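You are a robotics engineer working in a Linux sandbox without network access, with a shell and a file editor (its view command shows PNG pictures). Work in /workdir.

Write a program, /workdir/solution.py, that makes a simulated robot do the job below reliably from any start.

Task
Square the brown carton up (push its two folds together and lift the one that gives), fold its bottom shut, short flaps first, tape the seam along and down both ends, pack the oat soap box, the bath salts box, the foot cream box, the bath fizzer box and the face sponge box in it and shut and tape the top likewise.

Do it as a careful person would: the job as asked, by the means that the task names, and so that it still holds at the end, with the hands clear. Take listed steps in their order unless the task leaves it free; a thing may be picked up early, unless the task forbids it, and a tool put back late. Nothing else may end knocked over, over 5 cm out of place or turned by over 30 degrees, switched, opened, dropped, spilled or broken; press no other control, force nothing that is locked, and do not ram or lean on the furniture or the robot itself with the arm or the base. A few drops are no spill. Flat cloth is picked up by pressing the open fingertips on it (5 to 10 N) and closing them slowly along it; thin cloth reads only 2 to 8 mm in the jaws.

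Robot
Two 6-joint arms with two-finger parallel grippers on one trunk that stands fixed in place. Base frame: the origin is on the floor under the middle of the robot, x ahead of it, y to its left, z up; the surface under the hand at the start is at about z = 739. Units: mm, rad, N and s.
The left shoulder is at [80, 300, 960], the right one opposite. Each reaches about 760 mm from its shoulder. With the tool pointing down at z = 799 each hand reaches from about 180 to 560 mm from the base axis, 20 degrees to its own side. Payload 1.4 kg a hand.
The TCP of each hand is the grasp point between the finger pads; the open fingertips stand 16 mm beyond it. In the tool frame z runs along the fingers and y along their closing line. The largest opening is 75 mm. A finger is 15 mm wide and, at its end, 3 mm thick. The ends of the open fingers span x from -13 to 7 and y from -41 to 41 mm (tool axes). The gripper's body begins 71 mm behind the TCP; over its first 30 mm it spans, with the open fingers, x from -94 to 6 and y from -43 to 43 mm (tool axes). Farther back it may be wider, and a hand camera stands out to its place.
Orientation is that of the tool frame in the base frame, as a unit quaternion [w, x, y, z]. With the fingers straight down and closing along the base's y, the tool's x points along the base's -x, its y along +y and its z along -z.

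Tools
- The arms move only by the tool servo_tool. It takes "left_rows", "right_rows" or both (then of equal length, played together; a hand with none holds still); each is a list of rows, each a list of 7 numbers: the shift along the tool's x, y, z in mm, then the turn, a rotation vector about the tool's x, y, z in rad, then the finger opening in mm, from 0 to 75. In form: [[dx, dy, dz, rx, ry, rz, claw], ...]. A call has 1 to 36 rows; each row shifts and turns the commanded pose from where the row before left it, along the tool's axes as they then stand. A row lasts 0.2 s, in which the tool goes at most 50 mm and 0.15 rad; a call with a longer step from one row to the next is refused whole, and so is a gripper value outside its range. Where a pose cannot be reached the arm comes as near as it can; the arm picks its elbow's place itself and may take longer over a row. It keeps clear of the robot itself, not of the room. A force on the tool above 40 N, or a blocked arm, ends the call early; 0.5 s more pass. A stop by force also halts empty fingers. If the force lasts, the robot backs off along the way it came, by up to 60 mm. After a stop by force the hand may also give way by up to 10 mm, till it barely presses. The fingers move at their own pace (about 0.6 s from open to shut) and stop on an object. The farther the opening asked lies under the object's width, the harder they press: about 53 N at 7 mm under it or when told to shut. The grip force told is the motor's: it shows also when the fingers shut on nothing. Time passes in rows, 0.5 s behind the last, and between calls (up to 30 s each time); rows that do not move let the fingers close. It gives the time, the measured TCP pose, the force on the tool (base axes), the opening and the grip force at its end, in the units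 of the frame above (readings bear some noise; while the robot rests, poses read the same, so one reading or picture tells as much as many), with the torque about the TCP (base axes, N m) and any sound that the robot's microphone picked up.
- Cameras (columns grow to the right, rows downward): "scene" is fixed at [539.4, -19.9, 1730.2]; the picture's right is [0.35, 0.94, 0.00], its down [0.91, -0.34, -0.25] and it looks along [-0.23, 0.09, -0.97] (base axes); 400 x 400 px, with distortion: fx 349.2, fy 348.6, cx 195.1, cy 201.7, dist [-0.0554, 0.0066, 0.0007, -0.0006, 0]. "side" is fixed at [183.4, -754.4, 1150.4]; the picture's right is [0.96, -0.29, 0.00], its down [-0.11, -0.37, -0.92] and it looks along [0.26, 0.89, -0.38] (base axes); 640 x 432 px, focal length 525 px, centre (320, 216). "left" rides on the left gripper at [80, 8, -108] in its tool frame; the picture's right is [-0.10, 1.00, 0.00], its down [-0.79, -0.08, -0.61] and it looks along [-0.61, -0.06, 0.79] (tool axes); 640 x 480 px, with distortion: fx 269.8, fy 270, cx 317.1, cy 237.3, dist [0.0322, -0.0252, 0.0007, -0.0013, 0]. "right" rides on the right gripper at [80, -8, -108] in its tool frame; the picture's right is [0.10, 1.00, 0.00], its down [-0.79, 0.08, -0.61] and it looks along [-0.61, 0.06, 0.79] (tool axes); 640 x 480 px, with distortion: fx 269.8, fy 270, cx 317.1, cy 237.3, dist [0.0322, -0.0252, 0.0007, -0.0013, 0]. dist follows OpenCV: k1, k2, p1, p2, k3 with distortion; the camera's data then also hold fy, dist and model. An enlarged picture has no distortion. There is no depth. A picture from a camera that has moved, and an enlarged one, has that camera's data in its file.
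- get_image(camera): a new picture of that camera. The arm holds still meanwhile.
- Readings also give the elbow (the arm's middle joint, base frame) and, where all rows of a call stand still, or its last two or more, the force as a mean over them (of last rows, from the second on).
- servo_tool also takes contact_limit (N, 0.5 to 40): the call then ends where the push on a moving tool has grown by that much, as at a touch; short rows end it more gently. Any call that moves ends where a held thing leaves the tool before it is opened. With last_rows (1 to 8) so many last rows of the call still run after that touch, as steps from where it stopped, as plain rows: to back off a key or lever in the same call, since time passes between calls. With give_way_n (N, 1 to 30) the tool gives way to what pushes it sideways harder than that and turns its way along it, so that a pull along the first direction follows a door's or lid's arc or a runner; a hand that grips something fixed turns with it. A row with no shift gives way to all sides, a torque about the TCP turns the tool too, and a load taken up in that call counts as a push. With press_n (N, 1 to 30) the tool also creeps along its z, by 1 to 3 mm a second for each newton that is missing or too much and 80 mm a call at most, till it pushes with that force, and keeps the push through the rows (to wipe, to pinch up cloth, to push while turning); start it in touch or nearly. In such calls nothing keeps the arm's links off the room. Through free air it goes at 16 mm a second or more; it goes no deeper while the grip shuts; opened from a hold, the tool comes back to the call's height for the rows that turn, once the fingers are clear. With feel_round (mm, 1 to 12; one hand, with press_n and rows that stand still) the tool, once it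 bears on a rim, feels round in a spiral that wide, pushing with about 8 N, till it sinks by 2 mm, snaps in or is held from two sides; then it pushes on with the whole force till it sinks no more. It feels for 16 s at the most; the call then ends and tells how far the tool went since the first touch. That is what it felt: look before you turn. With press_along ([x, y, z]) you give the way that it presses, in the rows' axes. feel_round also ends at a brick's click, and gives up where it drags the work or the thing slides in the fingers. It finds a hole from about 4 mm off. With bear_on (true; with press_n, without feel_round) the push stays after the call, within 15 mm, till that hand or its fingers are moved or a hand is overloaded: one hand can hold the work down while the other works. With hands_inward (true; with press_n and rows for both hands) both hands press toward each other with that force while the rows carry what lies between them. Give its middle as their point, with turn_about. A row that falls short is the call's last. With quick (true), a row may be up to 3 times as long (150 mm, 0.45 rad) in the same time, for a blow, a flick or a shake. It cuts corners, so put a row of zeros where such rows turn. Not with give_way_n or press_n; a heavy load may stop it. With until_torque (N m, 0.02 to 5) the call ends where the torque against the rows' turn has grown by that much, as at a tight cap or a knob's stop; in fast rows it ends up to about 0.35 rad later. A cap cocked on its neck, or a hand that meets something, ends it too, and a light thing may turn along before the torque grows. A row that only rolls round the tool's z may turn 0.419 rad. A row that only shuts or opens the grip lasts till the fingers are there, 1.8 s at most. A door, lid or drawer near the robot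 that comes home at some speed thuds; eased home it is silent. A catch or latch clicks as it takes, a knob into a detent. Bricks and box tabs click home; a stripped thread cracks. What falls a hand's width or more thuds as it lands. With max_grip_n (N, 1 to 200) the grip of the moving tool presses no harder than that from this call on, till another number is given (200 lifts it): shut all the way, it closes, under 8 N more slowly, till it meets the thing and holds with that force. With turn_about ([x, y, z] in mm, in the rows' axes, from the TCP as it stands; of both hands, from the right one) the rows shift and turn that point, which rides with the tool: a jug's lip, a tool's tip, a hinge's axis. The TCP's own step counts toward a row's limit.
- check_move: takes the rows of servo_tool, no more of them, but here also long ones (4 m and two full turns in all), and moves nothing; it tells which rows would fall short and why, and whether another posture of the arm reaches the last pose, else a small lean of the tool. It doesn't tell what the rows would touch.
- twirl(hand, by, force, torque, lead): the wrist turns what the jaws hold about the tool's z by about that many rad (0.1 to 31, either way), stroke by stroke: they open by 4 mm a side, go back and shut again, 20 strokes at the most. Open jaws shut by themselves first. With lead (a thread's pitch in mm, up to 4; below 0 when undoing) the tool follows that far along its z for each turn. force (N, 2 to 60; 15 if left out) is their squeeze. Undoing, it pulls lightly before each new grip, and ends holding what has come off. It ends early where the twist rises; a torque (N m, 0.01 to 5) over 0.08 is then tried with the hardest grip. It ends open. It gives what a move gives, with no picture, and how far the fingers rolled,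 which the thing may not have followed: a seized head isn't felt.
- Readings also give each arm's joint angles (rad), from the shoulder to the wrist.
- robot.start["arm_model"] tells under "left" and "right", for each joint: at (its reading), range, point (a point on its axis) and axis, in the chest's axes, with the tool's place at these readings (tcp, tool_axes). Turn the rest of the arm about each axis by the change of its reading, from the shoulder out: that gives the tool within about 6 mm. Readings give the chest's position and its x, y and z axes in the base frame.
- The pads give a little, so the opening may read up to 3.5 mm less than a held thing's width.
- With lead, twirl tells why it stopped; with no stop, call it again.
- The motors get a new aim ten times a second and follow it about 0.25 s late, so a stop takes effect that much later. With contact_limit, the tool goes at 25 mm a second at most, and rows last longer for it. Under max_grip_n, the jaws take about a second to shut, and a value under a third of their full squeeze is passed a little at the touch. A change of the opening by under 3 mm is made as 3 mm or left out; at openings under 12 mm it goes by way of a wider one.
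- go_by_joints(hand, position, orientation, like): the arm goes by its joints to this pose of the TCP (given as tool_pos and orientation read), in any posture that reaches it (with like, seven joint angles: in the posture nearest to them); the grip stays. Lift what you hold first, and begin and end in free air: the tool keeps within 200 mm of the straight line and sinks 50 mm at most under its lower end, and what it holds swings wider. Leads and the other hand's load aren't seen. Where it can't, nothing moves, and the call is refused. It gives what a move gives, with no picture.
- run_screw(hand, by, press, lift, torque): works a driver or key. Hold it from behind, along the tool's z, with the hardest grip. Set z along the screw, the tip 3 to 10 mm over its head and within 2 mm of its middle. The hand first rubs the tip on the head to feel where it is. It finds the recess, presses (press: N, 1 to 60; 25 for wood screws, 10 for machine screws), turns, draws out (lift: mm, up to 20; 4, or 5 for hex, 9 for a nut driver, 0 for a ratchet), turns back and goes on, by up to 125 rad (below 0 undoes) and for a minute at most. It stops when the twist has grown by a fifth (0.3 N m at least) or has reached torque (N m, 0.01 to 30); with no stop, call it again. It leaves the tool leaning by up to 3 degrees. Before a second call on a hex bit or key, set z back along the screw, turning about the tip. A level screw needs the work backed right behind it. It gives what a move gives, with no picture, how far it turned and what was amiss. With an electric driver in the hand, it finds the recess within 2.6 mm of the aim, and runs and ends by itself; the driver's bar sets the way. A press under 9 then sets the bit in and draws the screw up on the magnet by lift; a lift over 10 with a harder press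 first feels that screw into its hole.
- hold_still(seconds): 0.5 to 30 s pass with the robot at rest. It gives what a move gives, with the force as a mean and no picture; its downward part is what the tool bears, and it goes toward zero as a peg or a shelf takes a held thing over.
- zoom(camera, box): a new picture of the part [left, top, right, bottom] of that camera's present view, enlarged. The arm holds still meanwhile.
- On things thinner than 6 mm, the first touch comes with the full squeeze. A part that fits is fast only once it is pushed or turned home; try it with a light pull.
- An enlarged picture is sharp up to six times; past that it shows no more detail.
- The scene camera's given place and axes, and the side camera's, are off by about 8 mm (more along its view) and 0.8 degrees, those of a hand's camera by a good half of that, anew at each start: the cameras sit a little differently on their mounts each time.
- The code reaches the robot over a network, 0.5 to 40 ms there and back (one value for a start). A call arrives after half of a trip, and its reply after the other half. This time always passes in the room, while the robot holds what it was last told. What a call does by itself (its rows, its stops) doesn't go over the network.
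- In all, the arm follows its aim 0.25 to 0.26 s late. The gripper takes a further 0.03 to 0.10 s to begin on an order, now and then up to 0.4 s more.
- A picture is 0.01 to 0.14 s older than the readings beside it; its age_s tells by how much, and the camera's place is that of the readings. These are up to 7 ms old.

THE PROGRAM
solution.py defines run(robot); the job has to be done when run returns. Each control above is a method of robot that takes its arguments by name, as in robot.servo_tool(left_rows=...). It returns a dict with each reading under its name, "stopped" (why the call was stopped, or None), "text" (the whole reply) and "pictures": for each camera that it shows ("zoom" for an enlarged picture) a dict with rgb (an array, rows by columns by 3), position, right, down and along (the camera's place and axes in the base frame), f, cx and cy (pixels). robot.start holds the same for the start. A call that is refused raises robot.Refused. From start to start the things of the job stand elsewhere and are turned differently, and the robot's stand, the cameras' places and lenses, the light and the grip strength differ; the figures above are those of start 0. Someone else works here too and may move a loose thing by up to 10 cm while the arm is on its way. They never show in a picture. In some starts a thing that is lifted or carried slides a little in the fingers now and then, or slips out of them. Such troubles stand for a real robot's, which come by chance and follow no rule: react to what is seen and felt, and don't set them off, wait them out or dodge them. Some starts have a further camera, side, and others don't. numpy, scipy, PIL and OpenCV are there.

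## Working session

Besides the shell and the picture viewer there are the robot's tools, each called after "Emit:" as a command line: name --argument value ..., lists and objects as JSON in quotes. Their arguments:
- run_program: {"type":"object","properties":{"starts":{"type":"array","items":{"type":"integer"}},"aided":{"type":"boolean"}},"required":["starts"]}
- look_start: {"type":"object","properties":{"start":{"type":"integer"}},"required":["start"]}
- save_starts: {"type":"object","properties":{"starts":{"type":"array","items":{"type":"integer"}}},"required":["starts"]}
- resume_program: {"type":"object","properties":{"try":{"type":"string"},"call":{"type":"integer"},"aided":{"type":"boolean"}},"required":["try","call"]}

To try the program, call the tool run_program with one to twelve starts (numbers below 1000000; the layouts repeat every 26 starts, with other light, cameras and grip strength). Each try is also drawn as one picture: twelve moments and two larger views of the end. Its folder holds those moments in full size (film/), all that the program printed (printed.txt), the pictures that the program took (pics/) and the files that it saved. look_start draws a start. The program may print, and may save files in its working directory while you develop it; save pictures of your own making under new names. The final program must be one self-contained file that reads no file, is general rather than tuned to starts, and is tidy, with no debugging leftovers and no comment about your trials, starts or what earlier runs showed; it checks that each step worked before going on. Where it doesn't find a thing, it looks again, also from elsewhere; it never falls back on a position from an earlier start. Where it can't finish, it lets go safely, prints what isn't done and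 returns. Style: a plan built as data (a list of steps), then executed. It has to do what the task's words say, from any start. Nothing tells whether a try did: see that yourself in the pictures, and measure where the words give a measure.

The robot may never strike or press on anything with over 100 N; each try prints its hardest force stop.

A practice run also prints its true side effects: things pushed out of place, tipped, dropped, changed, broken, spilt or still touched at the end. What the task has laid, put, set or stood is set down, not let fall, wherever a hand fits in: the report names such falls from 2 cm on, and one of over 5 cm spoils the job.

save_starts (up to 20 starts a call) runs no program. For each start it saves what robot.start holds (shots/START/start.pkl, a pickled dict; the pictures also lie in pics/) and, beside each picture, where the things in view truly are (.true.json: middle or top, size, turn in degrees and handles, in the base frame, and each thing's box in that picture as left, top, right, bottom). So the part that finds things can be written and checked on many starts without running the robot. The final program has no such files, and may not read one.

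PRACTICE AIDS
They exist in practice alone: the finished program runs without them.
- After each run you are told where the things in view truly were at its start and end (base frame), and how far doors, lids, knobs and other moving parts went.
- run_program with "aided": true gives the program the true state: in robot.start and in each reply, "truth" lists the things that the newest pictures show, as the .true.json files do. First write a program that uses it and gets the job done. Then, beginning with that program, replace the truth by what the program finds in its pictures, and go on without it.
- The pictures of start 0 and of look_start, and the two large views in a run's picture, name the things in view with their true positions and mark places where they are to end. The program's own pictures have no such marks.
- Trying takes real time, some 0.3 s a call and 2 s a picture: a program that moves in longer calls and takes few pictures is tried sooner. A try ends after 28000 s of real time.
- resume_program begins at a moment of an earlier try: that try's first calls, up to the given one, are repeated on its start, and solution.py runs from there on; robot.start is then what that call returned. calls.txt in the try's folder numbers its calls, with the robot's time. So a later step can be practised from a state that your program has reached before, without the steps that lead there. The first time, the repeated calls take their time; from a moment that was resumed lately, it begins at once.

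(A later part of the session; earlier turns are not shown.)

Emit:
run_program --starts '[200,201,202,203,204,205,206,207,208,209,210,211]'

```text
start 200: the program ran to its end; ended at 1802 s after 945 calls; force stops 0; side effects: none; picture: runs/130_start200/film.png
truly, at the start (base frame, mm): brown carton middle [442.0, -48.0, 751.0], turned -83.0 degrees; oat soap box middle [494.0, 370.0, 772.0], turned -150.0 degrees; brown carton inside top [398.0, -54.0, 828.0], turned -83.0 degrees; bath salts box middle [540.0, 293.0, 775.0], turned -145.0 degrees; foot cream box middle [434.0, 280.0, 772.0], turned 124.0 degrees; bath fizzer box middle [342.0, 276.0, 776.0], turned 118.0 degrees; face sponge box middle [391.0, 201.0, 771.0], turned 127.0 degrees; brown carton left bottom flap middle [353.0, -24.0, 758.0], turned to 0.0 degrees (shut 90.0, open 0.0); brown carton front bottom flap middle [354.0, -60.0, 751.0], turned to 0.0 degrees (shut 90.0, open 0.0); gift tray middle [446.0, 287.0, 756.0], turned 122.0 degrees; brown carton left wall middle [437.0, -13.0, 758.0], turned to 2.0 degrees (shut 90.0, open 0.0); brown carton back bottom flap middle [373.0, -208.0, 760.0], turned to 0.0 degrees (shut 90.0, open 0.0); brown carton right bottom flap middle [381.0, -243.0, 754.0], turned to -0.0 degrees (shut 90.0, open 0.0); brown carton back wall middle [461.0, -197.0, 760.0], turned to 178.0 degrees (shut 90.0, open 0.0); brown carton left top flap middle [522.0, -2.0, 758.0], turned to 0.0 degrees (shut 90.0, open 0.0); brown carton right wall middle [466.0, -232.0, 754.0], turned to 2.0 degrees (shut 90.0, open 0.0)
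truly, at the end (base frame, mm): brown carton middle [545.0, 2.0, 802.0], turned -39.0 degrees; oat soap box middle [467.0, -96.0, 773.0], turned 142.0 degrees; brown carton inside top [496.0, -58.0, 757.0], turned -39.0 degrees; bath salts box middle [529.0, -16.0, 782.0], turned 144.0 degrees; foot cream box middle [498.0, -56.0, 773.0], turned 142.0 degrees; bath fizzer box middle [474.0, -87.0, 809.0], turned -41.0 degrees; face sponge box middle [523.0, -29.0, 822.0], turned 51.0 degrees; gift tray middle [446.0, 287.0, 756.0], turned 122.0 degrees; brown carton back top flap middle [476.0, -91.0, 852.0], turned to 90.2 degrees (shut 90.0, open 0.0); brown carton back wall middle [452.0, -121.0, 802.0], turned to 91.9 degrees (shut 90.0, open 0.0); brown carton left top flap middle [441.0, -12.0, 849.0], turned to 90.0 degrees (shut 90.0, open 0.0); red tape gun middle [489.0, -426.0, 785.0], turned 10.0 degrees; brown carton left wall middle [411.0, 11.0, 802.0], turned to 88.1 degrees (shut 90.0, open 0.0); brown carton right top flap middle [555.0, -107.0, 849.0], turned to 90.0 degrees (shut 90.0, open 0.0); tape tray middle [501.0, -429.0, 756.0], turned -83.0 degrees; brown carton back bottom flap middle [476.0, -91.0, 751.0], turned to 90.0 degrees (shut 90.0, open 0.0)
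truly, parts that move: brown carton left bottom flap turns from 90 (shut) to 0 (open) degrees: 0 at the start, 0 to 142.9 on the way, 89.7 at the end; brown carton front bottom flap turns from 90 (shut) to 0 (open) degrees: 0 at the start, -0.9 to 90.3 on the way, 90 at the end; brown carton left wall turns from 90 (shut) to 0 (open) degrees: 2 at the start, 2 to 135 on the way, 88.1 at the end; brown carton back bottom flap turns from 90 (shut) to 0 (open) degrees: 0 at the start, -1.8 to 90.3 on the way, 90 at the end; brown carton right bottom flap turns from 90 (shut) to 0 (open) degrees: -0 at the start, -0.4 to 146.1 on the way, 89.7 at the end; brown carton back wall turns from 90 (shut) to 0 (open) degrees: 178 at the start, 45 to 178 on the way, 91.9 at the end; brown carton left top flap turns from 90 (shut) to 0 (open) degrees: 0 at the start, -0.4 to 146.2 on the way, 90 at the end; brown carton right wall turns from 90 (shut) to 0 (open) degrees: 2 at the start, 2 to 135 on the way, 88.1 at the end
pack the bath salts box or the oat soap box: the bath salts box has slipped from the fingers
pack the bath salts box or the oat soap box: the bath salts box has slipped from the fingers
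pack the bath salts box or the oat soap box: the bath salts box is not where this grasp can reach it

start 201: the program ran to its end; ended at 1737 s after 911 calls; force stops 0; side effects: none; picture: runs/130_start201/film.png
truly, at the start (base frame, mm): brown carton middle [413.0, -143.0, 733.0], turned -92.0 degrees; oat soap box middle [457.0, 263.0, 754.0], turned -98.0 degrees; brown carton inside top [369.0, -142.0, 809.0], turned -92.0 degrees; bath salts box middle [546.0, 251.0, 757.0], turned -93.0 degrees; foot cream box middle [491.0, 160.0, 754.0], turned 176.0 degrees; bath fizzer box middle [436.0, 85.0, 758.0], turned 170.0 degrees; face sponge box middle [526.0, 77.0, 753.0], turned 179.0 degrees; brown carton left bottom flap middle [329.0, -105.0, 739.0], turned to 0.0 degrees (shut 90.0, open 0.0); brown carton front bottom flap middle [324.0, -140.0, 733.0], turned to 0.0 degrees (shut 90.0, open 0.0); brown carton left wall middle [414.0, -108.0, 739.0], turned to 2.0 degrees (shut 90.0, open 0.0); brown carton back bottom flap middle [319.0, -290.0, 742.0], turned to 0.0 degrees (shut 90.0, open 0.0); brown carton left top flap middle [499.0, -111.0, 739.0], turned to 0.0 degrees (shut 90.0, open 0.0); brown carton front top flap middle [502.0, -146.0, 733.0], turned to 0.0 degrees (shut 90.0, open 0.0); gift tray middle [493.0, 173.0, 737.0], turned 174.0 degrees; brown carton back wall middle [408.0, -293.0, 742.0], turned to 178.0 degrees (shut 90.0, open 0.0); brown carton right bottom flap middle [322.0, -325.0, 735.0], turned to -0.0 degrees (shut 90.0, open 0.0)
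truly, at the end (base frame, mm): brown carton middle [539.0, -78.0, 783.0], turned -53.0 degrees; oat soap box middle [440.0, -155.0, 754.0], turned 127.0 degrees; brown carton inside top [478.0, -125.0, 739.0], turned -53.0 degrees; bath salts box middle [519.0, -98.0, 757.0], turned -53.0 degrees; foot cream box middle [479.0, -126.0, 754.0], turned -52.0 degrees; bath fizzer box middle [465.0, -141.0, 790.0], turned -53.0 degrees; face sponge box middle [517.0, -101.0, 791.0], turned -140.0 degrees; brown carton back top flap middle [448.0, -149.0, 834.0], turned to 90.3 degrees (shut 90.0, open 0.0); brown carton back wall middle [417.0, -172.0, 783.0], turned to 90.3 degrees (shut 90.0, open 0.0); brown carton left top flap middle [434.0, -67.0, 830.0], turned to 90.0 degrees (shut 90.0, open 0.0); brown carton right top flap middle [523.0, -184.0, 830.0], turned to 90.0 degrees (shut 90.0, open 0.0); brown carton front top flap middle [509.0, -101.0, 834.0], turned to 90.3 degrees (shut 90.0, open 0.0); brown carton back bottom flap middle [448.0, -149.0, 733.0], turned to 90.0 degrees (shut 90.0, open 0.0); brown carton left wall middle [410.0, -36.0, 783.0], turned to 89.7 degrees (shut 90.0, open 0.0); brown carton right wall middle [546.0, -214.0, 783.0], turned to 89.7 degrees (shut 90.0, open 0.0); red tape gun middle [379.0, -551.0, 767.0], turned -9.0 degrees
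truly, parts that move: brown carton left bottom flap turns from 90 (shut) to 0 (open) degrees: 0 at the start, 0 to 144.8 on the way, 89.7 at the end; brown carton front bottom flap turns from 90 (shut) to 0 (open) degrees: 0 at the start, 0 to 90.3 on the way, 90 at the end; brown carton left wall turns from 90 (shut) to 0 (open) degrees: 2 at the start, 2 to 135 on the way, 89.7 at the end; brown carton back bottom flap turns from 90 (shut) to 0 (open) degrees: 0 at the start, -1.6 to 90.3 on the way, 90 at the end; brown carton left top flap turns from 90 (shut) to 0 (open) degrees: 0 at the start, -0.2 to 143.1 on the way, 90 at the end; brown carton front top flap turns from 90 (shut) to 0 (open) degrees: 0 at the start, -1.8 to 90.3 on the way, 90.3 at the end; brown carton back wall turns from 90 (shut) to 0 (open) degrees: 178 at the start, 45 to 178 on the way, 90.3 at the end; brown carton right bottom flap turns from 90 (shut) to 0 (open) degrees: -0 at the start, -0.4 to 143.6 on the way, 89.7 at the end
pack the foot cream box: the foot cream box has slipped from the fingers

start 202: the program ran to its end; ended at 1796 s after 927 calls; force stops 0; side effects: none; picture: runs/130_start202/film.png
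truly, at the start (base frame, mm): oat soap box middle [422.0, 99.0, 754.0], turned 14.0 degrees; brown carton inside top [381.0, -104.0, 810.0], turned -111.0 degrees; bath salts box middle [399.0, 186.0, 757.0], turned 19.0 degrees; foot cream box middle [505.0, 170.0, 754.0], turned -72.0 degrees; bath fizzer box middle [594.0, 148.0, 758.0], turned -78.0 degrees; face sponge box middle [567.0, 234.0, 753.0], turned -69.0 degrees; brown carton back bottom flap middle [286.0, -228.0, 742.0], turned to 0.0 degrees (shut 90.0, open 0.0); brown carton front bottom flap middle [340.0, -88.0, 733.0], turned to 0.0 degrees (shut 90.0, open 0.0); brown carton left bottom flap middle [356.0, -57.0, 740.0], turned to 0.0 degrees (shut 90.0, open 0.0); brown carton right bottom flap middle [277.0, -262.0, 736.0], turned to -0.0 degrees (shut 90.0, open 0.0); brown carton back wall middle [369.0, -260.0, 742.0], turned to 178.0 degrees (shut 90.0, open 0.0); brown carton left wall middle [435.0, -88.0, 740.0], turned to 2.0 degrees (shut 90.0, open 0.0); brown carton right wall middle [356.0, -293.0, 736.0], turned to 2.0 degrees (shut 90.0, open 0.0); brown carton back top flap middle [452.0, -292.0, 742.0], turned to 0.0 degrees (shut 90.0, open 0.0); brown carton front top flap middle [506.0, -153.0, 733.0], turned to 0.0 degrees (shut 90.0, open 0.0); brown carton left top flap middle [515.0, -118.0, 740.0], turned to 0.0 degrees (shut 90.0, open 0.0)
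truly, at the end (base frame, mm): brown carton middle [541.0, -53.0, 784.0], turned -54.0 degrees; oat soap box middle [441.0, -131.0, 755.0], turned 126.0 degrees; brown carton inside top [478.0, -98.0, 739.0], turned -54.0 degrees; bath salts box middle [521.0, -72.0, 758.0], turned 126.0 degrees; foot cream box middle [481.0, -102.0, 755.0], turned 126.0 degrees; bath fizzer box middle [464.0, -115.0, 791.0], turned 125.0 degrees; face sponge box middle [511.0, -80.0, 792.0], turned 125.0 degrees; brown carton back top flap middle [447.0, -121.0, 834.0], turned to 90.2 degrees (shut 90.0, open 0.0); brown carton back wall middle [416.0, -143.0, 784.0], turned to 90.4 degrees (shut 90.0, open 0.0); brown carton right top flap middle [521.0, -158.0, 831.0], turned to 90.2 degrees (shut 90.0, open 0.0); brown carton left top flap middle [436.0, -38.0, 831.0], turned to 90.1 degrees (shut 90.0, open 0.0); red tape gun middle [352.0, -509.0, 767.0], turned -11.0 degrees; brown carton front top flap middle [509.0, -75.0, 834.0], turned to 90.3 degrees (shut 90.0, open 0.0); tape tray middle [365.0, -515.0, 738.0], turned -104.0 degrees; brown carton back bottom flap middle [447.0, -121.0, 733.0], turned to 90.0 degrees (shut 90.0, open 0.0); brown carton right wall middle [543.0, -189.0, 784.0], turned to 89.6 degrees (shut 90.0, open 0.0)
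truly, parts that move: brown carton back bottom flap turns from 90 (shut) to 0 (open) degrees: 0 at the start, -2 to 90.3 on the way, 90 at the end; brown carton front bottom flap turns from 90 (shut) to 0 (open) degrees: 0 at the start, -0.1 to 90.3 on the way, 90 at the end; brown carton left bottom flap turns from 90 (shut) to 0 (open) degrees: 0 at the start, 0 to 145.5 on the way, 89.7 at the end; brown carton right bottom flap turns from 90 (shut) to 0 (open) degrees: -0 at the start, -0 to 143.5 on the way, 89.7 at the end; brown carton back wall turns from 90 (shut) to 0 (open) degrees: 178 at the start, 45 to 178 on the way, 90.4 at the end; brown carton left wall turns from 90 (shut) to 0 (open) degrees: 2 at the start, 2 to 135 on the way, 89.6 at the end; brown carton right wall turns from 90 (shut) to 0 (open) degrees: 2 at the start, 2 to 135 on the way, 89.6 at the end; brown carton back top flap turns from 90 (shut) to 0 (open) degrees: 0 at the start, -1.5 to 90.3 on the way, 90.2 at the end

start 203: the program ran to its end; ended at 1603 s after 840 calls; force stops 0; side effects: none; picture: runs/130_start203/film.png
truly, at the start (base frame, mm): brown carton middle [403.0, -55.0, 733.0], turned -81.0 degrees; oat soap box middle [566.0, 185.0, 754.0], turned 112.0 degrees; brown carton inside top [359.0, -61.0, 810.0], turned -81.0 degrees; bath salts box middle [483.0, 150.0, 757.0], turned 117.0 degrees; foot cream box middle [485.0, 257.0, 754.0], turned 26.0 degrees; bath fizzer box middle [495.0, 349.0, 758.0], turned 20.0 degrees; face sponge box middle [414.0, 311.0, 753.0], turned 29.0 degrees; brown carton left bottom flap middle [314.0, -33.0, 739.0], turned to 0.0 degrees (shut 90.0, open 0.0); brown carton front bottom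 flap middle [315.0, -68.0, 733.0], turned to 0.0 degrees (shut 90.0, open 0.0); brown carton left wall middle [398.0, -20.0, 739.0], turned to 2.0 degrees (shut 90.0, open 0.0); brown carton back bottom flap middle [338.0, -216.0, 742.0], turned to 0.0 degrees (shut 90.0, open 0.0); brown carton back wall middle [425.0, -203.0, 742.0], turned to 178.0 degrees (shut 90.0, open 0.0); gift tray middle [491.0, 244.0, 738.0], turned 24.0 degrees; brown carton left top flap middle [482.0, -7.0, 739.0], turned to 0.0 degrees (shut 90.0, open 0.0); brown carton front top flap middle [491.0, -42.0, 733.0], turned to 0.0 degrees (shut 90.0, open 0.0); brown carton right bottom flap middle [347.0, -250.0, 736.0], turned to -0.0 degrees (shut 90.0, open 0.0)
truly, at the end (base frame, mm): brown carton middle [541.0, -39.0, 784.0], turned -49.0 degrees; oat soap box middle [448.0, -123.0, 754.0], turned -49.0 degrees; brown carton inside top [484.0, -89.0, 739.0], turned -49.0 degrees; bath salts box middle [521.0, -57.0, 757.0], turned 131.0 degrees; foot cream box middle [486.0, -88.0, 754.0], turned -48.0 degrees; bath fizzer box middle [455.0, -118.0, 790.0], turned -48.0 degrees; face sponge box middle [514.0, -67.0, 791.0], turned -50.0 degrees; brown carton back top flap middle [457.0, -118.0, 834.0], turned to 90.3 degrees (shut 90.0, open 0.0); brown carton back wall middle [428.0, -143.0, 784.0], turned to 91.4 degrees (shut 90.0, open 0.0); brown carton left top flap middle [437.0, -35.0, 830.0], turned to 90.0 degrees (shut 90.0, open 0.0); red tape gun middle [403.0, -482.0, 767.0], turned -1.0 degrees; brown carton right top flap middle [533.0, -147.0, 830.0], turned to 90.1 degrees (shut 90.0, open 0.0); gift tray middle [491.0, 244.0, 738.0], turned 24.0 degrees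; tape tray middle [414.0, -485.0, 738.0], turned -94.0 degrees; brown carton front top flap middle [513.0, -64.0, 834.0], turned to 90.3 degrees (shut 90.0, open 0.0); brown carton back bottom flap middle [457.0, -118.0, 733.0], turned to 90.0 degrees (shut 90.0, open 0.0)
truly, parts that move: brown carton left bottom flap turns from 90 (shut) to 0 (open) degrees: 0 at the start, 0 to 145.3 on the way, 89.7 at the end; brown carton front bottom flap turns from 90 (shut) to 0 (open) degrees: 0 at the start, -1.4 to 90.3 on the way, 90 at the end; brown carton left wall turns from 90 (shut) to 0 (open) degrees: 2 at the start, 2 to 135 on the way, 88.6 at the end; brown carton back bottom flap turns from 90 (shut) to 0 (open) degrees: 0 at the start, -1.7 to 90.3 on the way, 90 at the end; brown carton back wall turns from 90 (shut) to 0 (open) degrees: 178 at the start, 45 to 178 on the way, 91.4 at the end; brown carton left top flap turns from 90 (shut) to 0 (open) degrees: 0 at the start, 0 to 145.5 on the way, 90 at the end; brown carton front top flap turns from 90 (shut) to 0 (open) degrees: 0 at the start, -1.7 to 90.3 on the way, 90.3 at the end; brown carton right bottom flap turns from 90 (shut) to 0 (open) degrees: -0 at the start, -1.1 to 143.6 on the way, 89.7 at the end

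start 204: the program ran to its end; ended at 1760 s after 883 calls; force stops 0; side effects: none; picture: runs/130_start204/film.png
truly, at the start (base frame, mm): oat soap box middle [433.0, 283.0, 760.0], turned -72.0 degrees; brown carton inside top [516.0, -96.0, 815.0], turned -101.0 degrees; bath salts box middle [518.0, 312.0, 763.0], turned -67.0 degrees; foot cream box middle [510.0, 206.0, 760.0], turned -158.0 degrees; bath fizzer box middle [494.0, 115.0, 764.0], turned -164.0 degrees; face sponge box middle [578.0, 148.0, 759.0], turned -155.0 degrees; brown carton front bottom flap middle [472.0, -88.0, 739.0], turned to 0.0 degrees (shut 90.0, open 0.0); brown carton left bottom flap middle [483.0, -54.0, 745.0], turned to 0.0 degrees (shut 90.0, open 0.0); brown carton back bottom flap middle [443.0, -235.0, 748.0], turned to 0.0 degrees (shut 90.0, open 0.0); brown carton right bottom flap middle [440.0, -270.0, 741.0], turned to -0.0 degrees (shut 90.0, open 0.0); gift tray middle [505.0, 219.0, 743.0], turned -160.0 degrees; brown carton left wall middle [566.0, -71.0, 745.0], turned to 2.0 degrees (shut 90.0, open 0.0); brown carton back wall middle [531.0, -252.0, 748.0], turned to 178.0 degrees (shut 90.0, open 0.0); brown carton right wall middle [524.0, -287.0, 741.0], turned to 2.0 degrees (shut 90.0, open 0.0)
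truly, at the end (base frame, mm): brown carton middle [531.0, -59.0, 789.0], turned -56.0 degrees; oat soap box middle [430.0, -135.0, 758.0], turned 125.0 degrees; brown carton inside top [467.0, -103.0, 745.0], turned -56.0 degrees; bath salts box middle [512.0, -80.0, 763.0], turned 124.0 degrees; foot cream box middle [471.0, -107.0, 760.0], turned -56.0 degrees; bath fizzer box middle [448.0, -126.0, 796.0], turned -54.0 degrees; face sponge box middle [501.0, -88.0, 797.0], turned -56.0 degrees; brown carton back top flap middle [436.0, -126.0, 840.0], turned to 90.3 degrees (shut 90.0, open 0.0); brown carton back wall middle [405.0, -147.0, 789.0], turned to 90.6 degrees (shut 90.0, open 0.0); brown carton right top flap middle [509.0, -164.0, 836.0], turned to 90.1 degrees (shut 90.0, open 0.0); brown carton left top flap middle [426.0, -42.0, 836.0], turned to 90.1 degrees (shut 90.0, open 0.0); brown carton front top flap middle [499.0, -81.0, 840.0], turned to 90.3 degrees (shut 90.0, open 0.0); brown carton back bottom flap middle [436.0, -126.0, 739.0], turned to 90.0 degrees (shut 90.0, open 0.0); brown carton right wall middle [531.0, -196.0, 789.0], turned to 89.4 degrees (shut 90.0, open 0.0); gift tray middle [505.0, 219.0, 743.0], turned -160.0 degrees; brown carton left wall middle [404.0, -11.0, 789.0], turned to 89.4 degrees (shut 90.0, open 0.0)
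truly, parts that move: brown carton front bottom flap turns from 90 (shut) to 0 (open) degrees: 0 at the start, 0 to 90.3 on the way, 90 at the end; brown carton left bottom flap turns from 90 (shut) to 0 (open) degrees: 0 at the start, -0.1 to 144.9 on the way, 89.7 at the end; brown carton back bottom flap turns from 90 (shut) to 0 (open) degrees: 0 at the start, -2.1 to 90.3 on the way, 90 at the end; brown carton right bottom flap turns from 90 (shut) to 0 (open) degrees: -0 at the start, -1 to 143.3 on the way, 89.7 at the end; brown carton left wall turns from 90 (shut) to 0 (open) degrees: 2 at the start, 2 to 135 on the way, 89.4 at the end; brown carton back wall turns from 90 (shut) to 0 (open) degrees: 178 at the start, 45 to 178 on the way, 90.6 at the end; brown carton right wall turns from 90 (shut) to 0 (open) degrees: 2 at the start, 2 to 135 on the way, 89.4 at the end; brown carton left top flap turns from 90 (shut) to 0 (open) degrees: 0 at the start, -1.2 to 146.1 on the way, 90.1 at the end
pack the face sponge box: the face sponge box is not where this grasp can reach it

start 205: the program ran to its end; ended at 1695 s after 894 calls; force stops 0; side effects: none; picture: runs/130_start205/film.png
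truly, at the start (base frame, mm): brown carton middle [461.0, 232.0, 740.0], turned -47.0 degrees; oat soap box middle [254.0, 366.0, 762.0], turned 23.0 degrees; brown carton inside top [429.0, 202.0, 817.0], turned -47.0 degrees; bath salts box middle [217.0, 448.0, 765.0], turned 28.0 degrees; foot cream box middle [324.0, 449.0, 762.0], turned -63.0 degrees; bath fizzer box middle [416.0, 441.0, 766.0], turned -69.0 degrees; face sponge box middle [376.0, 522.0, 761.0], turned -60.0 degrees; gift tray middle [311.0, 443.0, 745.0], turned -65.0 degrees; brown carton front bottom flap middle [397.0, 172.0, 740.0], turned to 0.0 degrees (shut 90.0, open 0.0); brown carton left bottom flap middle [375.0, 200.0, 747.0], turned to 0.0 degrees (shut 90.0, open 0.0); brown carton back bottom flap middle [499.0, 62.0, 749.0], turned to 0.0 degrees (shut 90.0, open 0.0); brown carton right bottom flap middle [526.0, 40.0, 743.0], turned to -0.0 degrees (shut 90.0, open 0.0); brown carton left wall middle [437.0, 258.0, 747.0], turned to 2.0 degrees (shut 90.0, open 0.0); brown carton back wall middle [564.0, 123.0, 749.0], turned to 178.0 degrees (shut 90.0, open 0.0); brown carton right wall middle [588.0, 98.0, 743.0], turned to 2.0 degrees (shut 90.0, open 0.0); brown carton left top flap middle [499.0, 316.0, 747.0], turned to 0.0 degrees (shut 90.0, open 0.0)
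truly, at the end (base frame, mm): brown carton middle [502.0, -5.0, 791.0], turned 159.0 degrees; oat soap box middle [507.0, 24.0, 760.0], turned -20.0 degrees; brown carton inside top [530.0, 67.0, 746.0], turned 159.0 degrees; bath salts box middle [543.0, 115.0, 765.0], turned -21.0 degrees; foot cream box middle [528.0, 68.0, 762.0], turned -22.0 degrees; bath fizzer box middle [516.0, 31.0, 797.0], turned -112.0 degrees; face sponge box middle [541.0, 103.0, 799.0], turned -22.0 degrees; gift tray middle [311.0, 443.0, 745.0], turned -65.0 degrees; brown carton right top flap middle [460.0, 95.0, 838.0], turned to 90.0 degrees (shut 90.0, open 0.0); brown carton right wall middle [424.0, 108.0, 791.0], turned to 88.7 degrees (shut 90.0, open 0.0); brown carton back top flap middle [541.0, 104.0, 841.0], turned to 90.3 degrees (shut 90.0, open 0.0); brown carton right bottom flap middle [460.0, 95.0, 744.0], turned to 89.7 degrees (shut 90.0, open 0.0); brown carton front top flap middle [516.0, 31.0, 841.0], turned to 90.3 degrees (shut 90.0, open 0.0); brown carton back wall middle [555.0, 140.0, 791.0], turned to 91.3 degrees (shut 90.0, open 0.0)
truly, parts that move: brown carton front bottom flap turns from 90 (shut) to 0 (open) degrees: 0 at the start, 0 to 90.3 on the way, 90 at the end; brown carton left bottom flap turns from 90 (shut) to 0 (open) degrees: 0 at the start, 0 to 143.4 on the way, 89.7 at the end; brown carton back bottom flap turns from 90 (shut) to 0 (open) degrees: 0 at the start, -1.6 to 90.3 on the way, 90 at the end; brown carton right bottom flap turns from 90 (shut) to 0 (open) degrees: -0 at the start, -0.4 to 145.2 on the way, 89.7 at the end; brown carton left wall turns from 90 (shut) to 0 (open) degrees: 2 at the start, 2 to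 135 on the way, 88.7 at the end; brown carton back wall turns from 90 (shut) to 0 (open) degrees: 178 at the start, 45 to 178 on the way, 91.3 at the end; brown carton right wall turns from 90 (shut) to 0 (open) degrees: 2 at the start, 2 to 135 on the way, 88.7 at the end; brown carton left top flap turns from 90 (shut) to 0 (open) degrees: 0 at the start, -0.8 to 143.8 on the way, 90 at the end

start 206: the program ran to its end; ended at 1737 s after 948 calls; force stops 0; side effects: none; picture: runs/130_start206/film.png
truly, at the start (base frame, mm): brown carton middle [451.0, -9.0, 739.0], turned -79.0 degrees; oat soap box middle [495.0, 423.0, 760.0], turned -80.0 degrees; brown carton inside top [407.0, -17.0, 816.0], turned -79.0 degrees; bath salts box middle [584.0, 439.0, 763.0], turned -75.0 degrees; foot cream box middle [559.0, 335.0, 760.0], turned -166.0 degrees; bath fizzer box middle [530.0, 247.0, 764.0], turned -172.0 degrees; face sponge box middle [618.0, 267.0, 759.0], turned -163.0 degrees; brown carton left bottom flap middle [361.0, 10.0, 745.0], turned to 0.0 degrees (shut 90.0, open 0.0); brown carton front bottom flap middle [363.0, -26.0, 739.0], turned to 0.0 degrees (shut 90.0, open 0.0); brown carton back bottom flap middle [391.0, -173.0, 748.0], turned to 0.0 degrees (shut 90.0, open 0.0); brown carton left wall middle [444.0, 25.0, 745.0], turned to 2.0 degrees (shut 90.0, open 0.0); brown carton right bottom flap middle [402.0, -207.0, 742.0], turned to -0.0 degrees (shut 90.0, open 0.0); gift tray middle [556.0, 348.0, 744.0], turned -168.0 degrees; brown carton back wall middle [478.0, -156.0, 748.0], turned to 178.0 degrees (shut 90.0, open 0.0); brown carton right wall middle [485.0, -191.0, 742.0], turned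 to 2.0 degrees (shut 90.0, open 0.0); brown carton left top flap middle [527.0, 41.0, 745.0], turned to 0.0 degrees (shut 90.0, open 0.0)
truly, at the end (base frame, mm): brown carton middle [553.0, -6.0, 790.0], turned -42.0 degrees; oat soap box middle [469.0, -101.0, 760.0], turned 138.0 degrees; brown carton inside top [502.0, -64.0, 745.0], turned -42.0 degrees; bath salts box middle [535.0, -27.0, 763.0], turned 138.0 degrees; foot cream box middle [500.0, -65.0, 760.0], turned -42.0 degrees; bath fizzer box middle [484.0, -87.0, 796.0], turned 46.0 degrees; face sponge box middle [527.0, -37.0, 797.0], turned 50.0 degrees; brown carton back top flap middle [479.0, -95.0, 840.0], turned to 90.3 degrees (shut 90.0, open 0.0); brown carton back wall middle [453.0, -124.0, 790.0], turned to 91.5 degrees (shut 90.0, open 0.0); red tape gun middle [477.0, -379.0, 773.0], turned 1.0 degrees; brown carton left top flap middle [449.0, -15.0, 836.0], turned to 90.0 degrees (shut 90.0, open 0.0); tape tray middle [491.0, -379.0, 744.0], turned -92.0 degrees; brown carton left wall middle [419.0, 9.0, 790.0], turned to 88.5 degrees (shut 90.0, open 0.0); brown carton right top flap middle [557.0, -115.0, 836.0], turned to 90.1 degrees (shut 90.0, open 0.0); brown carton back bottom flap middle [479.0, -95.0, 739.0], turned to 90.0 degrees (shut 90.0, open 0.0); brown carton front top flap middle [527.0, -35.0, 840.0], turned to 90.3 degrees (shut 90.0, open 0.0)
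truly, parts that move: brown carton left bottom flap turns from 90 (shut) to 0 (open) degrees: 0 at the start, 0 to 143 on the way, 89.7 at the end; brown carton front bottom flap turns from 90 (shut) to 0 (open) degrees: 0 at the start, -1.3 to 90.3 on the way, 90 at the end; brown carton back bottom flap turns from 90 (shut) to 0 (open) degrees: 0 at the start, -2.2 to 90.3 on the way, 90 at the end; brown carton left wall turns from 90 (shut) to 0 (open) degrees: 2 at the start, 2 to 135 on the way, 88.5 at the end; brown carton right bottom flap turns from 90 (shut) to 0 (open) degrees: -0 at the start, -1.5 to 145.8 on the way, 89.7 at the end; brown carton back wall turns from 90 (shut) to 0 (open) degrees: 178 at the start, 45 to 178 on the way, 91.5 at the end; brown carton right wall turns from 90 (shut) to 0 (open) degrees: 2 at the start, 2 to 135 on the way, 88.5 at the end; brown carton left top flap turns from 90 (shut) to 0 (open) degrees: 0 at the start, -0.2 to 145.7 on the way, 90 at the end

start 207: the program ran to its end; ended at 1784 s after 942 calls; force stops 0; side effects: none; picture: runs/130_start207/film.png
truly, at the start (base frame, mm): brown carton middle [454.0, -90.0, 737.0], turned -91.0 degrees; oat soap box middle [657.0, 261.0, 759.0], turned 177.0 degrees; brown carton inside top [409.0, -89.0, 814.0], turned -91.0 degrees; bath salts box middle [654.0, 171.0, 762.0], turned -178.0 degrees; foot cream box middle [558.0, 217.0, 759.0], turned 91.0 degrees; bath fizzer box middle [478.0, 264.0, 763.0], turned 85.0 degrees; face sponge box middle [479.0, 174.0, 758.0], turned 94.0 degrees; brown carton left bottom flap middle [370.0, -52.0, 744.0], turned to 0.0 degrees (shut 90.0, open 0.0); brown carton front bottom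 flap middle [365.0, -87.0, 737.0], turned to 0.0 degrees (shut 90.0, open 0.0); brown carton left wall middle [455.0, -54.0, 744.0], turned to 2.0 degrees (shut 90.0, open 0.0); brown carton back bottom flap middle [362.0, -237.0, 746.0], turned to 0.0 degrees (shut 90.0, open 0.0); brown carton back wall middle [451.0, -239.0, 746.0], turned to 178.0 degrees (shut 90.0, open 0.0); brown carton right bottom flap middle [365.0, -273.0, 740.0], turned to -0.0 degrees (shut 90.0, open 0.0); brown carton left top flap middle [540.0, -56.0, 744.0], turned to 0.0 degrees (shut 90.0, open 0.0); brown carton front top flap middle [543.0, -92.0, 737.0], turned to 0.0 degrees (shut 90.0, open 0.0); gift tray middle [572.0, 217.0, 742.0], turned 89.0 degrees
truly, at the end (base frame, mm): brown carton middle [566.0, 6.0, 788.0], turned -39.0 degrees; oat soap box middle [489.0, -93.0, 759.0], turned -39.0 degrees; brown carton inside top [518.0, -53.0, 743.0], turned -39.0 degrees; bath salts box middle [552.0, -17.0, 762.0], turned 141.0 degrees; foot cream box middle [519.0, -56.0, 759.0], turned -40.0 degrees; bath fizzer box middle [501.0, -78.0, 795.0], turned -40.0 degrees; face sponge box middle [542.0, -27.0, 796.0], turned 50.0 degrees; red tape gun middle [424.0, -446.0, 772.0], turned 2.0 degrees; brown carton back wall middle [472.0, -115.0, 788.0], turned to 91.3 degrees (shut 90.0, open 0.0); brown carton back top flap middle [496.0, -85.0, 838.0], turned to 90.3 degrees (shut 90.0, open 0.0); tape tray middle [436.0, -449.0, 742.0], turned -90.0 degrees; brown carton left top flap middle [462.0, -7.0, 835.0], turned to 90.0 degrees (shut 90.0, open 0.0); brown carton left wall middle [432.0, 16.0, 788.0], turned to 88.7 degrees (shut 90.0, open 0.0); brown carton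 right top flap middle [576.0, -102.0, 835.0], turned to 90.0 degrees (shut 90.0, open 0.0); brown carton back bottom flap middle [496.0, -85.0, 737.0], turned to 90.0 degrees (shut 90.0, open 0.0); brown carton front top flap middle [542.0, -23.0, 838.0], turned to 90.3 degrees (shut 90.0, open 0.0)
truly, parts that move: brown carton left bottom flap turns from 90 (shut) to 0 (open) degrees: 0 at the start, 0 to 144.9 on the way, 89.7 at the end; brown carton front bottom flap turns from 90 (shut) to 0 (open) degrees: 0 at the start, -0.7 to 90.3 on the way, 90 at the end; brown carton left wall turns from 90 (shut) to 0 (open) degrees: 2 at the start, 2 to 135 on the way, 88.7 at the end; brown carton back bottom flap turns from 90 (shut) to 0 (open) degrees: 0 at the start, -1.6 to 90.3 on the way, 90 at the end; brown carton back wall turns from 90 (shut) to 0 (open) degrees: 178 at the start, 45 to 178 on the way, 91.3 at the end; brown carton right bottom flap turns from 90 (shut) to 0 (open) degrees: -0 at the start, -0.3 to 143.8 on the way, 89.7 at the end; brown carton left top flap turns from 90 (shut) to 0 (open) degrees: 0 at the start, -0.1 to 143.9 on the way, 90 at the end; brown carton front top flap turns from 90 (shut) to 0 (open) degrees: 0 at the start, -1.7 to 90.3 on the way, 90.3 at the end

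start 208: the program ran to its end; ended at 1780 s after 881 calls; force stops 0; side effects: none; picture: runs/130_start208/film.png
truly, at the start (base frame, mm): brown carton middle [398.0, -30.0, 743.0], turned -106.0 degrees; oat soap box middle [334.0, 368.0, 764.0], turned -111.0 degrees; brown carton inside top [355.0, -18.0, 820.0], turned -106.0 degrees; bath salts box middle [418.0, 337.0, 767.0], turned -106.0 degrees; foot cream box middle [344.0, 260.0, 764.0], turned 163.0 degrees; bath fizzer box middle [274.0, 200.0, 768.0], turned 157.0 degrees; face sponge box middle [359.0, 172.0, 763.0], turned 166.0 degrees; brown carton front bottom flap middle [313.0, -6.0, 743.0], turned to 0.0 degrees (shut 90.0, open 0.0); brown carton left bottom flap middle [326.0, 27.0, 749.0], turned to 0.0 degrees (shut 90.0, open 0.0); brown carton back bottom flap middle [272.0, -151.0, 752.0], turned to 0.0 degrees (shut 90.0, open 0.0); gift tray middle [348.0, 273.0, 748.0], turned 161.0 degrees; brown carton left wall middle [408.0, 4.0, 749.0], turned to 2.0 degrees (shut 90.0, open 0.0); brown carton right bottom flap middle [267.0, -185.0, 746.0], turned to -0.0 degrees (shut 90.0, open 0.0); brown carton back wall middle [358.0, -174.0, 752.0], turned to 178.0 degrees (shut 90.0, open 0.0); brown carton right wall middle [348.0, -208.0, 746.0], turned to 2.0 degrees (shut 90.0, open 0.0); brown carton left top flap middle [489.0, -19.0, 749.0], turned to 0.0 degrees (shut 90.0, open 0.0)
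truly, at the end (base frame, mm): brown carton middle [522.0, -52.0, 794.0], turned -55.0 degrees; oat soap box middle [420.0, -125.0, 764.0], turned 125.0 degrees; brown carton inside top [459.0, -97.0, 749.0], turned -55.0 degrees; bath salts box middle [501.0, -69.0, 767.0], turned -55.0 degrees; foot cream box middle [456.0, -99.0, 764.0], turned -55.0 degrees; bath fizzer box middle [441.0, -110.0, 800.0], turned 35.0 degrees; face sponge box middle [492.0, -74.0, 801.0], turned 35.0 degrees; gift tray middle [348.0, 273.0, 748.0], turned 161.0 degrees; brown carton back top flap middle [429.0, -120.0, 844.0], turned to 90.2 degrees (shut 90.0, open 0.0); brown carton back wall middle [397.0, -142.0, 794.0], turned to 90.5 degrees (shut 90.0, open 0.0); brown carton right top flap middle [502.0, -157.0, 840.0], turned to 90.0 degrees (shut 90.0, open 0.0); brown carton left top flap middle [417.0, -37.0, 840.0], turned to 90.0 degrees (shut 90.0, open 0.0); red tape gun middle [452.0, -400.0, 777.0], turned -6.0 degrees; brown carton front top flap middle [491.0, -74.0, 844.0], turned to 90.3 degrees (shut 90.0, open 0.0); brown carton back bottom flap middle [429.0, -120.0, 743.0], turned to 90.0 degrees (shut 90.0, open 0.0); brown carton right wall middle [524.0, -189.0, 794.0], turned to 89.5 degrees (shut 90.0, open 0.0)
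truly, parts that move: brown carton front bottom flap turns from 90 (shut) to 0 (open) degrees: 0 at the start, -0.4 to 90.3 on the way, 90 at the end; brown carton left bottom flap turns from 90 (shut) to 0 (open) degrees: 0 at the start, -0.1 to 145.7 on the way, 89.7 at the end; brown carton back bottom flap turns from 90 (shut) to 0 (open) degrees: 0 at the start, -3.1 to 90.3 on the way, 90 at the end; brown carton left wall turns from 90 (shut) to 0 (open) degrees: 2 at the start, 2 to 135 on the way, 89.5 at the end; brown carton right bottom flap turns from 90 (shut) to 0 (open) degrees: -0 at the start, -0.2 to 143.2 on the way, 89.7 at the end; brown carton back wall turns from 90 (shut) to 0 (open) degrees: 178 at the start, 45 to 178 on the way, 90.5 at the end; brown carton right wall turns from 90 (shut) to 0 (open) degrees: 2 at the start, 2 to 135 on the way, 89.5 at the end; brown carton left top flap turns from 90 (shut) to 0 (open) degrees: 0 at the start, -0.4 to 143.5 on the way, 90 at the end

start 209: the program ran to its end; ended at 1847 s after 1005 calls; force stops 0; side effects: none; picture: runs/130_start209/film.png
truly, at the start (base frame, mm): oat soap box middle [653.0, 165.0, 772.0], turned 71.0 degrees; brown carton inside top [456.0, -48.0, 828.0], turned -114.0 degrees; bath salts box middle [568.0, 193.0, 775.0], turned 76.0 degrees; foot cream box middle [640.0, 273.0, 772.0], turned -15.0 degrees; bath fizzer box middle [707.0, 336.0, 776.0], turned -21.0 degrees; face sponge box middle [621.0, 360.0, 771.0], turned -12.0 degrees; brown carton back bottom flap middle [354.0, -167.0, 760.0], turned to 0.0 degrees (shut 90.0, open 0.0); brown carton right bottom flap middle [343.0, -201.0, 754.0], turned to -0.0 degrees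 (shut 90.0, open 0.0); brown carton front bottom flap middle [415.0, -30.0, 751.0], turned to 0.0 degrees (shut 90.0, open 0.0); brown carton left bottom flap middle [433.0, 0.0, 758.0], turned to 0.0 degrees (shut 90.0, open 0.0); brown carton back wall middle [435.0, -203.0, 760.0], turned to 178.0 degrees (shut 90.0, open 0.0); brown carton right wall middle [421.0, -236.0, 754.0], turned to 2.0 degrees (shut 90.0, open 0.0); brown carton left wall middle [511.0, -35.0, 758.0], turned to 2.0 degrees (shut 90.0, open 0.0); brown carton back top flap middle [516.0, -240.0, 760.0], turned to 0.0 degrees (shut 90.0, open 0.0); brown carton right top flap middle [498.0, -270.0, 754.0], turned to -0.0 degrees (shut 90.0, open 0.0); brown carton front top flap middle [577.0, -103.0, 751.0], turned to 0.0 degrees (shut 90.0, open 0.0)
truly, at the end (base frame, mm): brown carton middle [535.0, -26.0, 802.0], turned -46.0 degrees; oat soap box middle [444.0, -112.0, 773.0], turned -46.0 degrees; brown carton inside top [480.0, -79.0, 757.0], turned -46.0 degrees; bath salts box middle [515.0, -44.0, 776.0], turned -46.0 degrees; foot cream box middle [479.0, -80.0, 773.0], turned -46.0 degrees; bath fizzer box middle [460.0, -98.0, 809.0], turned -135.0 degrees; face sponge box middle [506.0, -52.0, 810.0], turned 134.0 degrees; brown carton back top flap middle [453.0, -107.0, 852.0], turned to 90.3 degrees (shut 90.0, open 0.0); brown carton back wall middle [426.0, -133.0, 802.0], turned to 90.9 degrees (shut 90.0, open 0.0); red tape gun middle [391.0, -455.0, 785.0], turned -12.0 degrees; tape tray middle [401.0, -458.0, 756.0], turned -105.0 degrees; brown carton left top flap middle [430.0, -26.0, 849.0], turned to 90.1 degrees (shut 90.0, open 0.0); brown carton right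 top flap middle [531.0, -133.0, 849.0], turned to 90.1 degrees (shut 90.0, open 0.0); brown carton back bottom flap middle [453.0, -107.0, 751.0], turned to 90.0 degrees (shut 90.0, open 0.0); brown carton front top flap middle [508.0, -52.0, 852.0], turned to 90.3 degrees (shut 90.0, open 0.0); brown carton left wall middle [403.0, 1.0, 802.0], turned to 89.1 degrees (shut 90.0, open 0.0)
truly, parts that move: brown carton back bottom flap turns from 90 (shut) to 0 (open) degrees: 0 at the start, -1.6 to 90.3 on the way, 90 at the end; brown carton right bottom flap turns from 90 (shut) to 0 (open) degrees: -0 at the start, -0.1 to 144.2 on the way, 89.7 at the end; brown carton front bottom flap turns from 90 (shut) to 0 (open) degrees: 0 at the start, 0 to 90.3 on the way, 90 at the end; brown carton left bottom flap turns from 90 (shut) to 0 (open) degrees: 0 at the start, 0 to 145.5 on the way, 89.7 at the end; brown carton back wall turns from 90 (shut) to 0 (open) degrees: 178 at the start, 45 to 178 on the way, 90.9 at the end; brown carton right wall turns from 90 (shut) to 0 (open) degrees: 2 at the start, 2 to 135 on the way, 89.1 at the end; brown carton left wall turns from 90 (shut) to 0 (open) degrees: 2 at the start, 2 to 135 on the way, 89.1 at the end; brown carton back top flap turns from 90 (shut) to 0 (open) degrees: 0 at the start, -1.8 to 90.4 on the way, 90.3 at the end
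pack the other of those two: the oat soap box has slipped from the fingers
tape the top seam along and down both ends: the tape gun has slipped from the fingers

start 210: the program ran to its end; ended at 1624 s after 843 calls; force stops 0; side effects: none; picture: runs/130_start210/film.png
truly, at the start (base frame, mm): brown carton middle [474.0, -86.0, 749.0], turned -86.0 degrees; oat soap box middle [415.0, 304.0, 771.0], turned -89.0 degrees; brown carton inside top [429.0, -89.0, 826.0], turned -86.0 degrees; bath salts box middle [505.0, 306.0, 774.0], turned -84.0 degrees; foot cream box middle [465.0, 207.0, 771.0], turned -175.0 degrees; bath fizzer box middle [422.0, 125.0, 775.0], turned 179.0 degrees; face sponge box middle [512.0, 131.0, 770.0], turned -172.0 degrees; brown carton left bottom flap middle [386.0, -57.0, 756.0], turned to 0.0 degrees (shut 90.0, open 0.0); brown carton front bottom flap middle [385.0, -92.0, 749.0], turned to 0.0 degrees (shut 90.0, open 0.0); gift tray middle [464.0, 221.0, 754.0], turned -177.0 degrees; brown carton left wall middle [471.0, -51.0, 756.0], turned to 2.0 degrees (shut 90.0, open 0.0); brown carton back bottom flap middle [396.0, -242.0, 759.0], turned to 0.0 degrees (shut 90.0, open 0.0); brown carton right bottom flap middle [403.0, -277.0, 752.0], turned to -0.0 degrees (shut 90.0, open 0.0); brown carton back wall middle [485.0, -235.0, 759.0], turned to 178.0 degrees (shut 90.0, open 0.0); brown carton left top flap middle [556.0, -44.0, 756.0], turned to 0.0 degrees (shut 90.0, open 0.0); brown carton front top flap middle [562.0, -79.0, 749.0], turned to 0.0 degrees (shut 90.0, open 0.0)
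truly, at the end (base frame, mm): brown carton middle [549.0, -16.0, 800.0], turned -38.0 degrees; oat soap box middle [474.0, -117.0, 771.0], turned 142.0 degrees; brown carton inside top [502.0, -77.0, 755.0], turned -38.0 degrees; bath salts box middle [534.0, -41.0, 774.0], turned 142.0 degrees; foot cream box middle [503.0, -79.0, 771.0], turned -38.0 degrees; bath fizzer box middle [491.0, -100.0, 807.0], turned -37.0 degrees; face sponge box middle [529.0, -50.0, 808.0], turned -38.0 degrees; brown carton back top flap middle [479.0, -108.0, 851.0], turned to 90.3 degrees (shut 90.0, open 0.0); gift tray middle [464.0, 222.0, 754.0], turned -177.0 degrees; brown carton back wall middle [456.0, -139.0, 800.0], turned to 90.6 degrees (shut 90.0, open 0.0); brown carton left top flap middle [445.0, -32.0, 847.0], turned to 90.2 degrees (shut 90.0, open 0.0); brown carton left wall middle [414.0, -9.0, 800.0], turned to 89.4 degrees (shut 90.0, open 0.0); brown carton right top flap middle [561.0, -123.0, 847.0], turned to 90.1 degrees (shut 90.0, open 0.0); brown carton back bottom flap middle [479.0, -108.0, 749.0], turned to 90.0 degrees (shut 90.0, open 0.0); brown carton front top flap middle [526.0, -46.0, 851.0], turned to 90.3 degrees (shut 90.0, open 0.0); brown carton left bottom flap middle [445.0, -32.0, 753.0], turned to 89.7 degrees (shut 90.0, open 0.0)
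truly, parts that move: brown carton left bottom flap turns from 90 (shut) to 0 (open) degrees: 0 at the start, -0.4 to 145.2 on the way, 89.7 at the end; brown carton front bottom flap turns from 90 (shut) to 0 (open) degrees: 0 at the start, -0.2 to 90.3 on the way, 90 at the end; brown carton left wall turns from 90 (shut) to 0 (open) degrees: 2 at the start, 2 to 135 on the way, 89.4 at the end; brown carton back bottom flap turns from 90 (shut) to 0 (open) degrees: 0 at the start, -1.7 to 90.3 on the way, 90 at the end; brown carton right bottom flap turns from 90 (shut) to 0 (open) degrees: -0 at the start, -0 to 143.2 on the way, 89.7 at the end; brown carton back wall turns from 90 (shut) to 0 (open) degrees: 178 at the start, 45 to 178 on the way, 90.6 at the end; brown carton left top flap turns from 90 (shut) to 0 (open) degrees: 0 at the start, 0 to 146 on the way, 90.2 at the end; brown carton front top flap turns from 90 (shut) to 0 (open) degrees: 0 at the start, -1.7 to 90.3 on the way, 90.3 at the end

start 211: the program ran to its end; ended at 2094 s after 1062 calls; force stops 0; side effects: none; picture: runs/130_start211/film.png
truly, at the start (base frame, mm): brown carton middle [570.0, -120.0, 733.0], turned -79.0 degrees; oat soap box middle [534.0, 258.0, 755.0], turned -94.0 degrees; brown carton inside top [526.0, -128.0, 810.0], turned -79.0 degrees; bath salts box middle [624.0, 254.0, 758.0], turned -89.0 degrees; foot cream box middle [576.0, 158.0, 755.0], turned -180.0 degrees; bath fizzer box middle [528.0, 80.0, 759.0], turned 174.0 degrees; face sponge box middle [618.0, 79.0, 754.0], turned -177.0 degrees; brown carton left bottom flap middle [480.0, -101.0, 740.0], turned to 0.0 degrees (shut 90.0, open 0.0); brown carton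 front bottom flap middle [483.0, -136.0, 733.0], turned to 0.0 degrees (shut 90.0, open 0.0); gift tray middle [577.0, 172.0, 738.0], turned 178.0 degrees; brown carton left wall middle [564.0, -85.0, 740.0], turned to 2.0 degrees (shut 90.0, open 0.0); brown carton back bottom flap middle [511.0, -284.0, 742.0], turned to 0.0 degrees (shut 90.0, open 0.0); brown carton right bottom flap middle [521.0, -317.0, 736.0], turned to -0.0 degrees (shut 90.0, open 0.0); brown carton back wall middle [598.0, -267.0, 742.0], turned to 178.0 degrees (shut 90.0, open 0.0); brown carton left top flap middle [647.0, -70.0, 740.0], turned to 0.0 degrees (shut 90.0, open 0.0); brown carton front top flap middle [657.0, -103.0, 733.0], turned to 0.0 degrees (shut 90.0, open 0.0)
truly, at the end (base frame, mm): brown carton middle [563.0, -113.0, 784.0], turned -52.0 degrees; oat soap box middle [466.0, -193.0, 755.0], turned 128.0 degrees; brown carton inside top [503.0, -160.0, 739.0], turned -52.0 degrees; bath salts box middle [544.0, -131.0, 758.0], turned -52.0 degrees; foot cream box middle [504.0, -167.0, 755.0], turned 128.0 degrees; bath fizzer box middle [487.0, -177.0, 791.0], turned -142.0 degrees; face sponge box middle [537.0, -137.0, 792.0], turned -143.0 degrees; brown carton back top flap middle [474.0, -186.0, 834.0], turned to 90.2 degrees (shut 90.0, open 0.0); brown carton back wall middle [444.0, -210.0, 784.0], turned to 90.8 degrees (shut 90.0, open 0.0); brown carton left top flap middle [458.0, -103.0, 831.0], turned to 90.0 degrees (shut 90.0, open 0.0); brown carton right top flap middle [549.0, -219.0, 831.0], turned to 90.0 degrees (shut 90.0, open 0.0); brown carton left wall middle [434.0, -74.0, 784.0], turned to 89.2 degrees (shut 90.0, open 0.0);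 brown carton front top flap middle [533.0, -137.0, 834.0], turned to 90.3 degrees (shut 90.0, open 0.0); brown carton back bottom flap middle [474.0, -186.0, 733.0], turned to 90.0 degrees (shut 90.0, open 0.0); brown carton left bottom flap middle [458.0, -103.0, 737.0], turned to 89.7 degrees (shut 90.0, open 0.0); brown carton right wall middle [573.0, -249.0, 784.0], turned to 89.2 degrees (shut 90.0, open 0.0)
truly, parts that move: brown carton left bottom flap turns from 90 (shut) to 0 (open) degrees: 0 at the start, -0.2 to 143.6 on the way, 89.7 at the end; brown carton front bottom flap turns from 90 (shut) to 0 (open) degrees: 0 at the start, 0 to 90.3 on the way, 90 at the end; brown carton left wall turns from 90 (shut) to 0 (open) degrees: 2 at the start, 2 to 135 on the way, 89.2 at the end; brown carton back bottom flap turns from 90 (shut) to 0 (open) degrees: 0 at the start, -1.8 to 90.3 on the way, 90 at the end; brown carton right bottom flap turns from 90 (shut) to 0 (open) degrees: -0 at the start, -0 to 146.3 on the way, 89.7 at the end; brown carton back wall turns from 90 (shut) to 0 (open) degrees: 178 at the start, 45 to 178 on the way, 90.8 at the end; brown carton left top flap turns from 90 (shut) to 0 (open) degrees: 0 at the start, 0 to 143.5 on the way, 90 at the end; brown carton front top flap turns from 90 (shut) to 0 (open) degrees: 0 at the start, -1.7 to 90.3 on the way, 90.3 at the end
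pack the other of those two: the bath salts box is not where this grasp can reach it
pack the foot cream box: the foot cream box has slipped from the fingers
```

```bash
cd /workdir; ls runs/130_start200 runs/130_start200/film; python3 -c "
from PIL import Image
print(Image.open('runs/130_start200/film.png').size)"; cat runs/130_start2*/printed.txt | grep -c "Not done"
```

```text
runs/130_start200:
calls.txt
film
film.png
pics
printed.txt
solution.py

runs/130_start200/film:
00_0s.png
01_38s.png
02_115s.png
03_197s.png
04_296s.png
05_436s.png
06_612s.png
07_838s.png
08_1124s.png
09_1388s.png
10_1623s.png
11_1802s.png
(1280, 1000)
0
```

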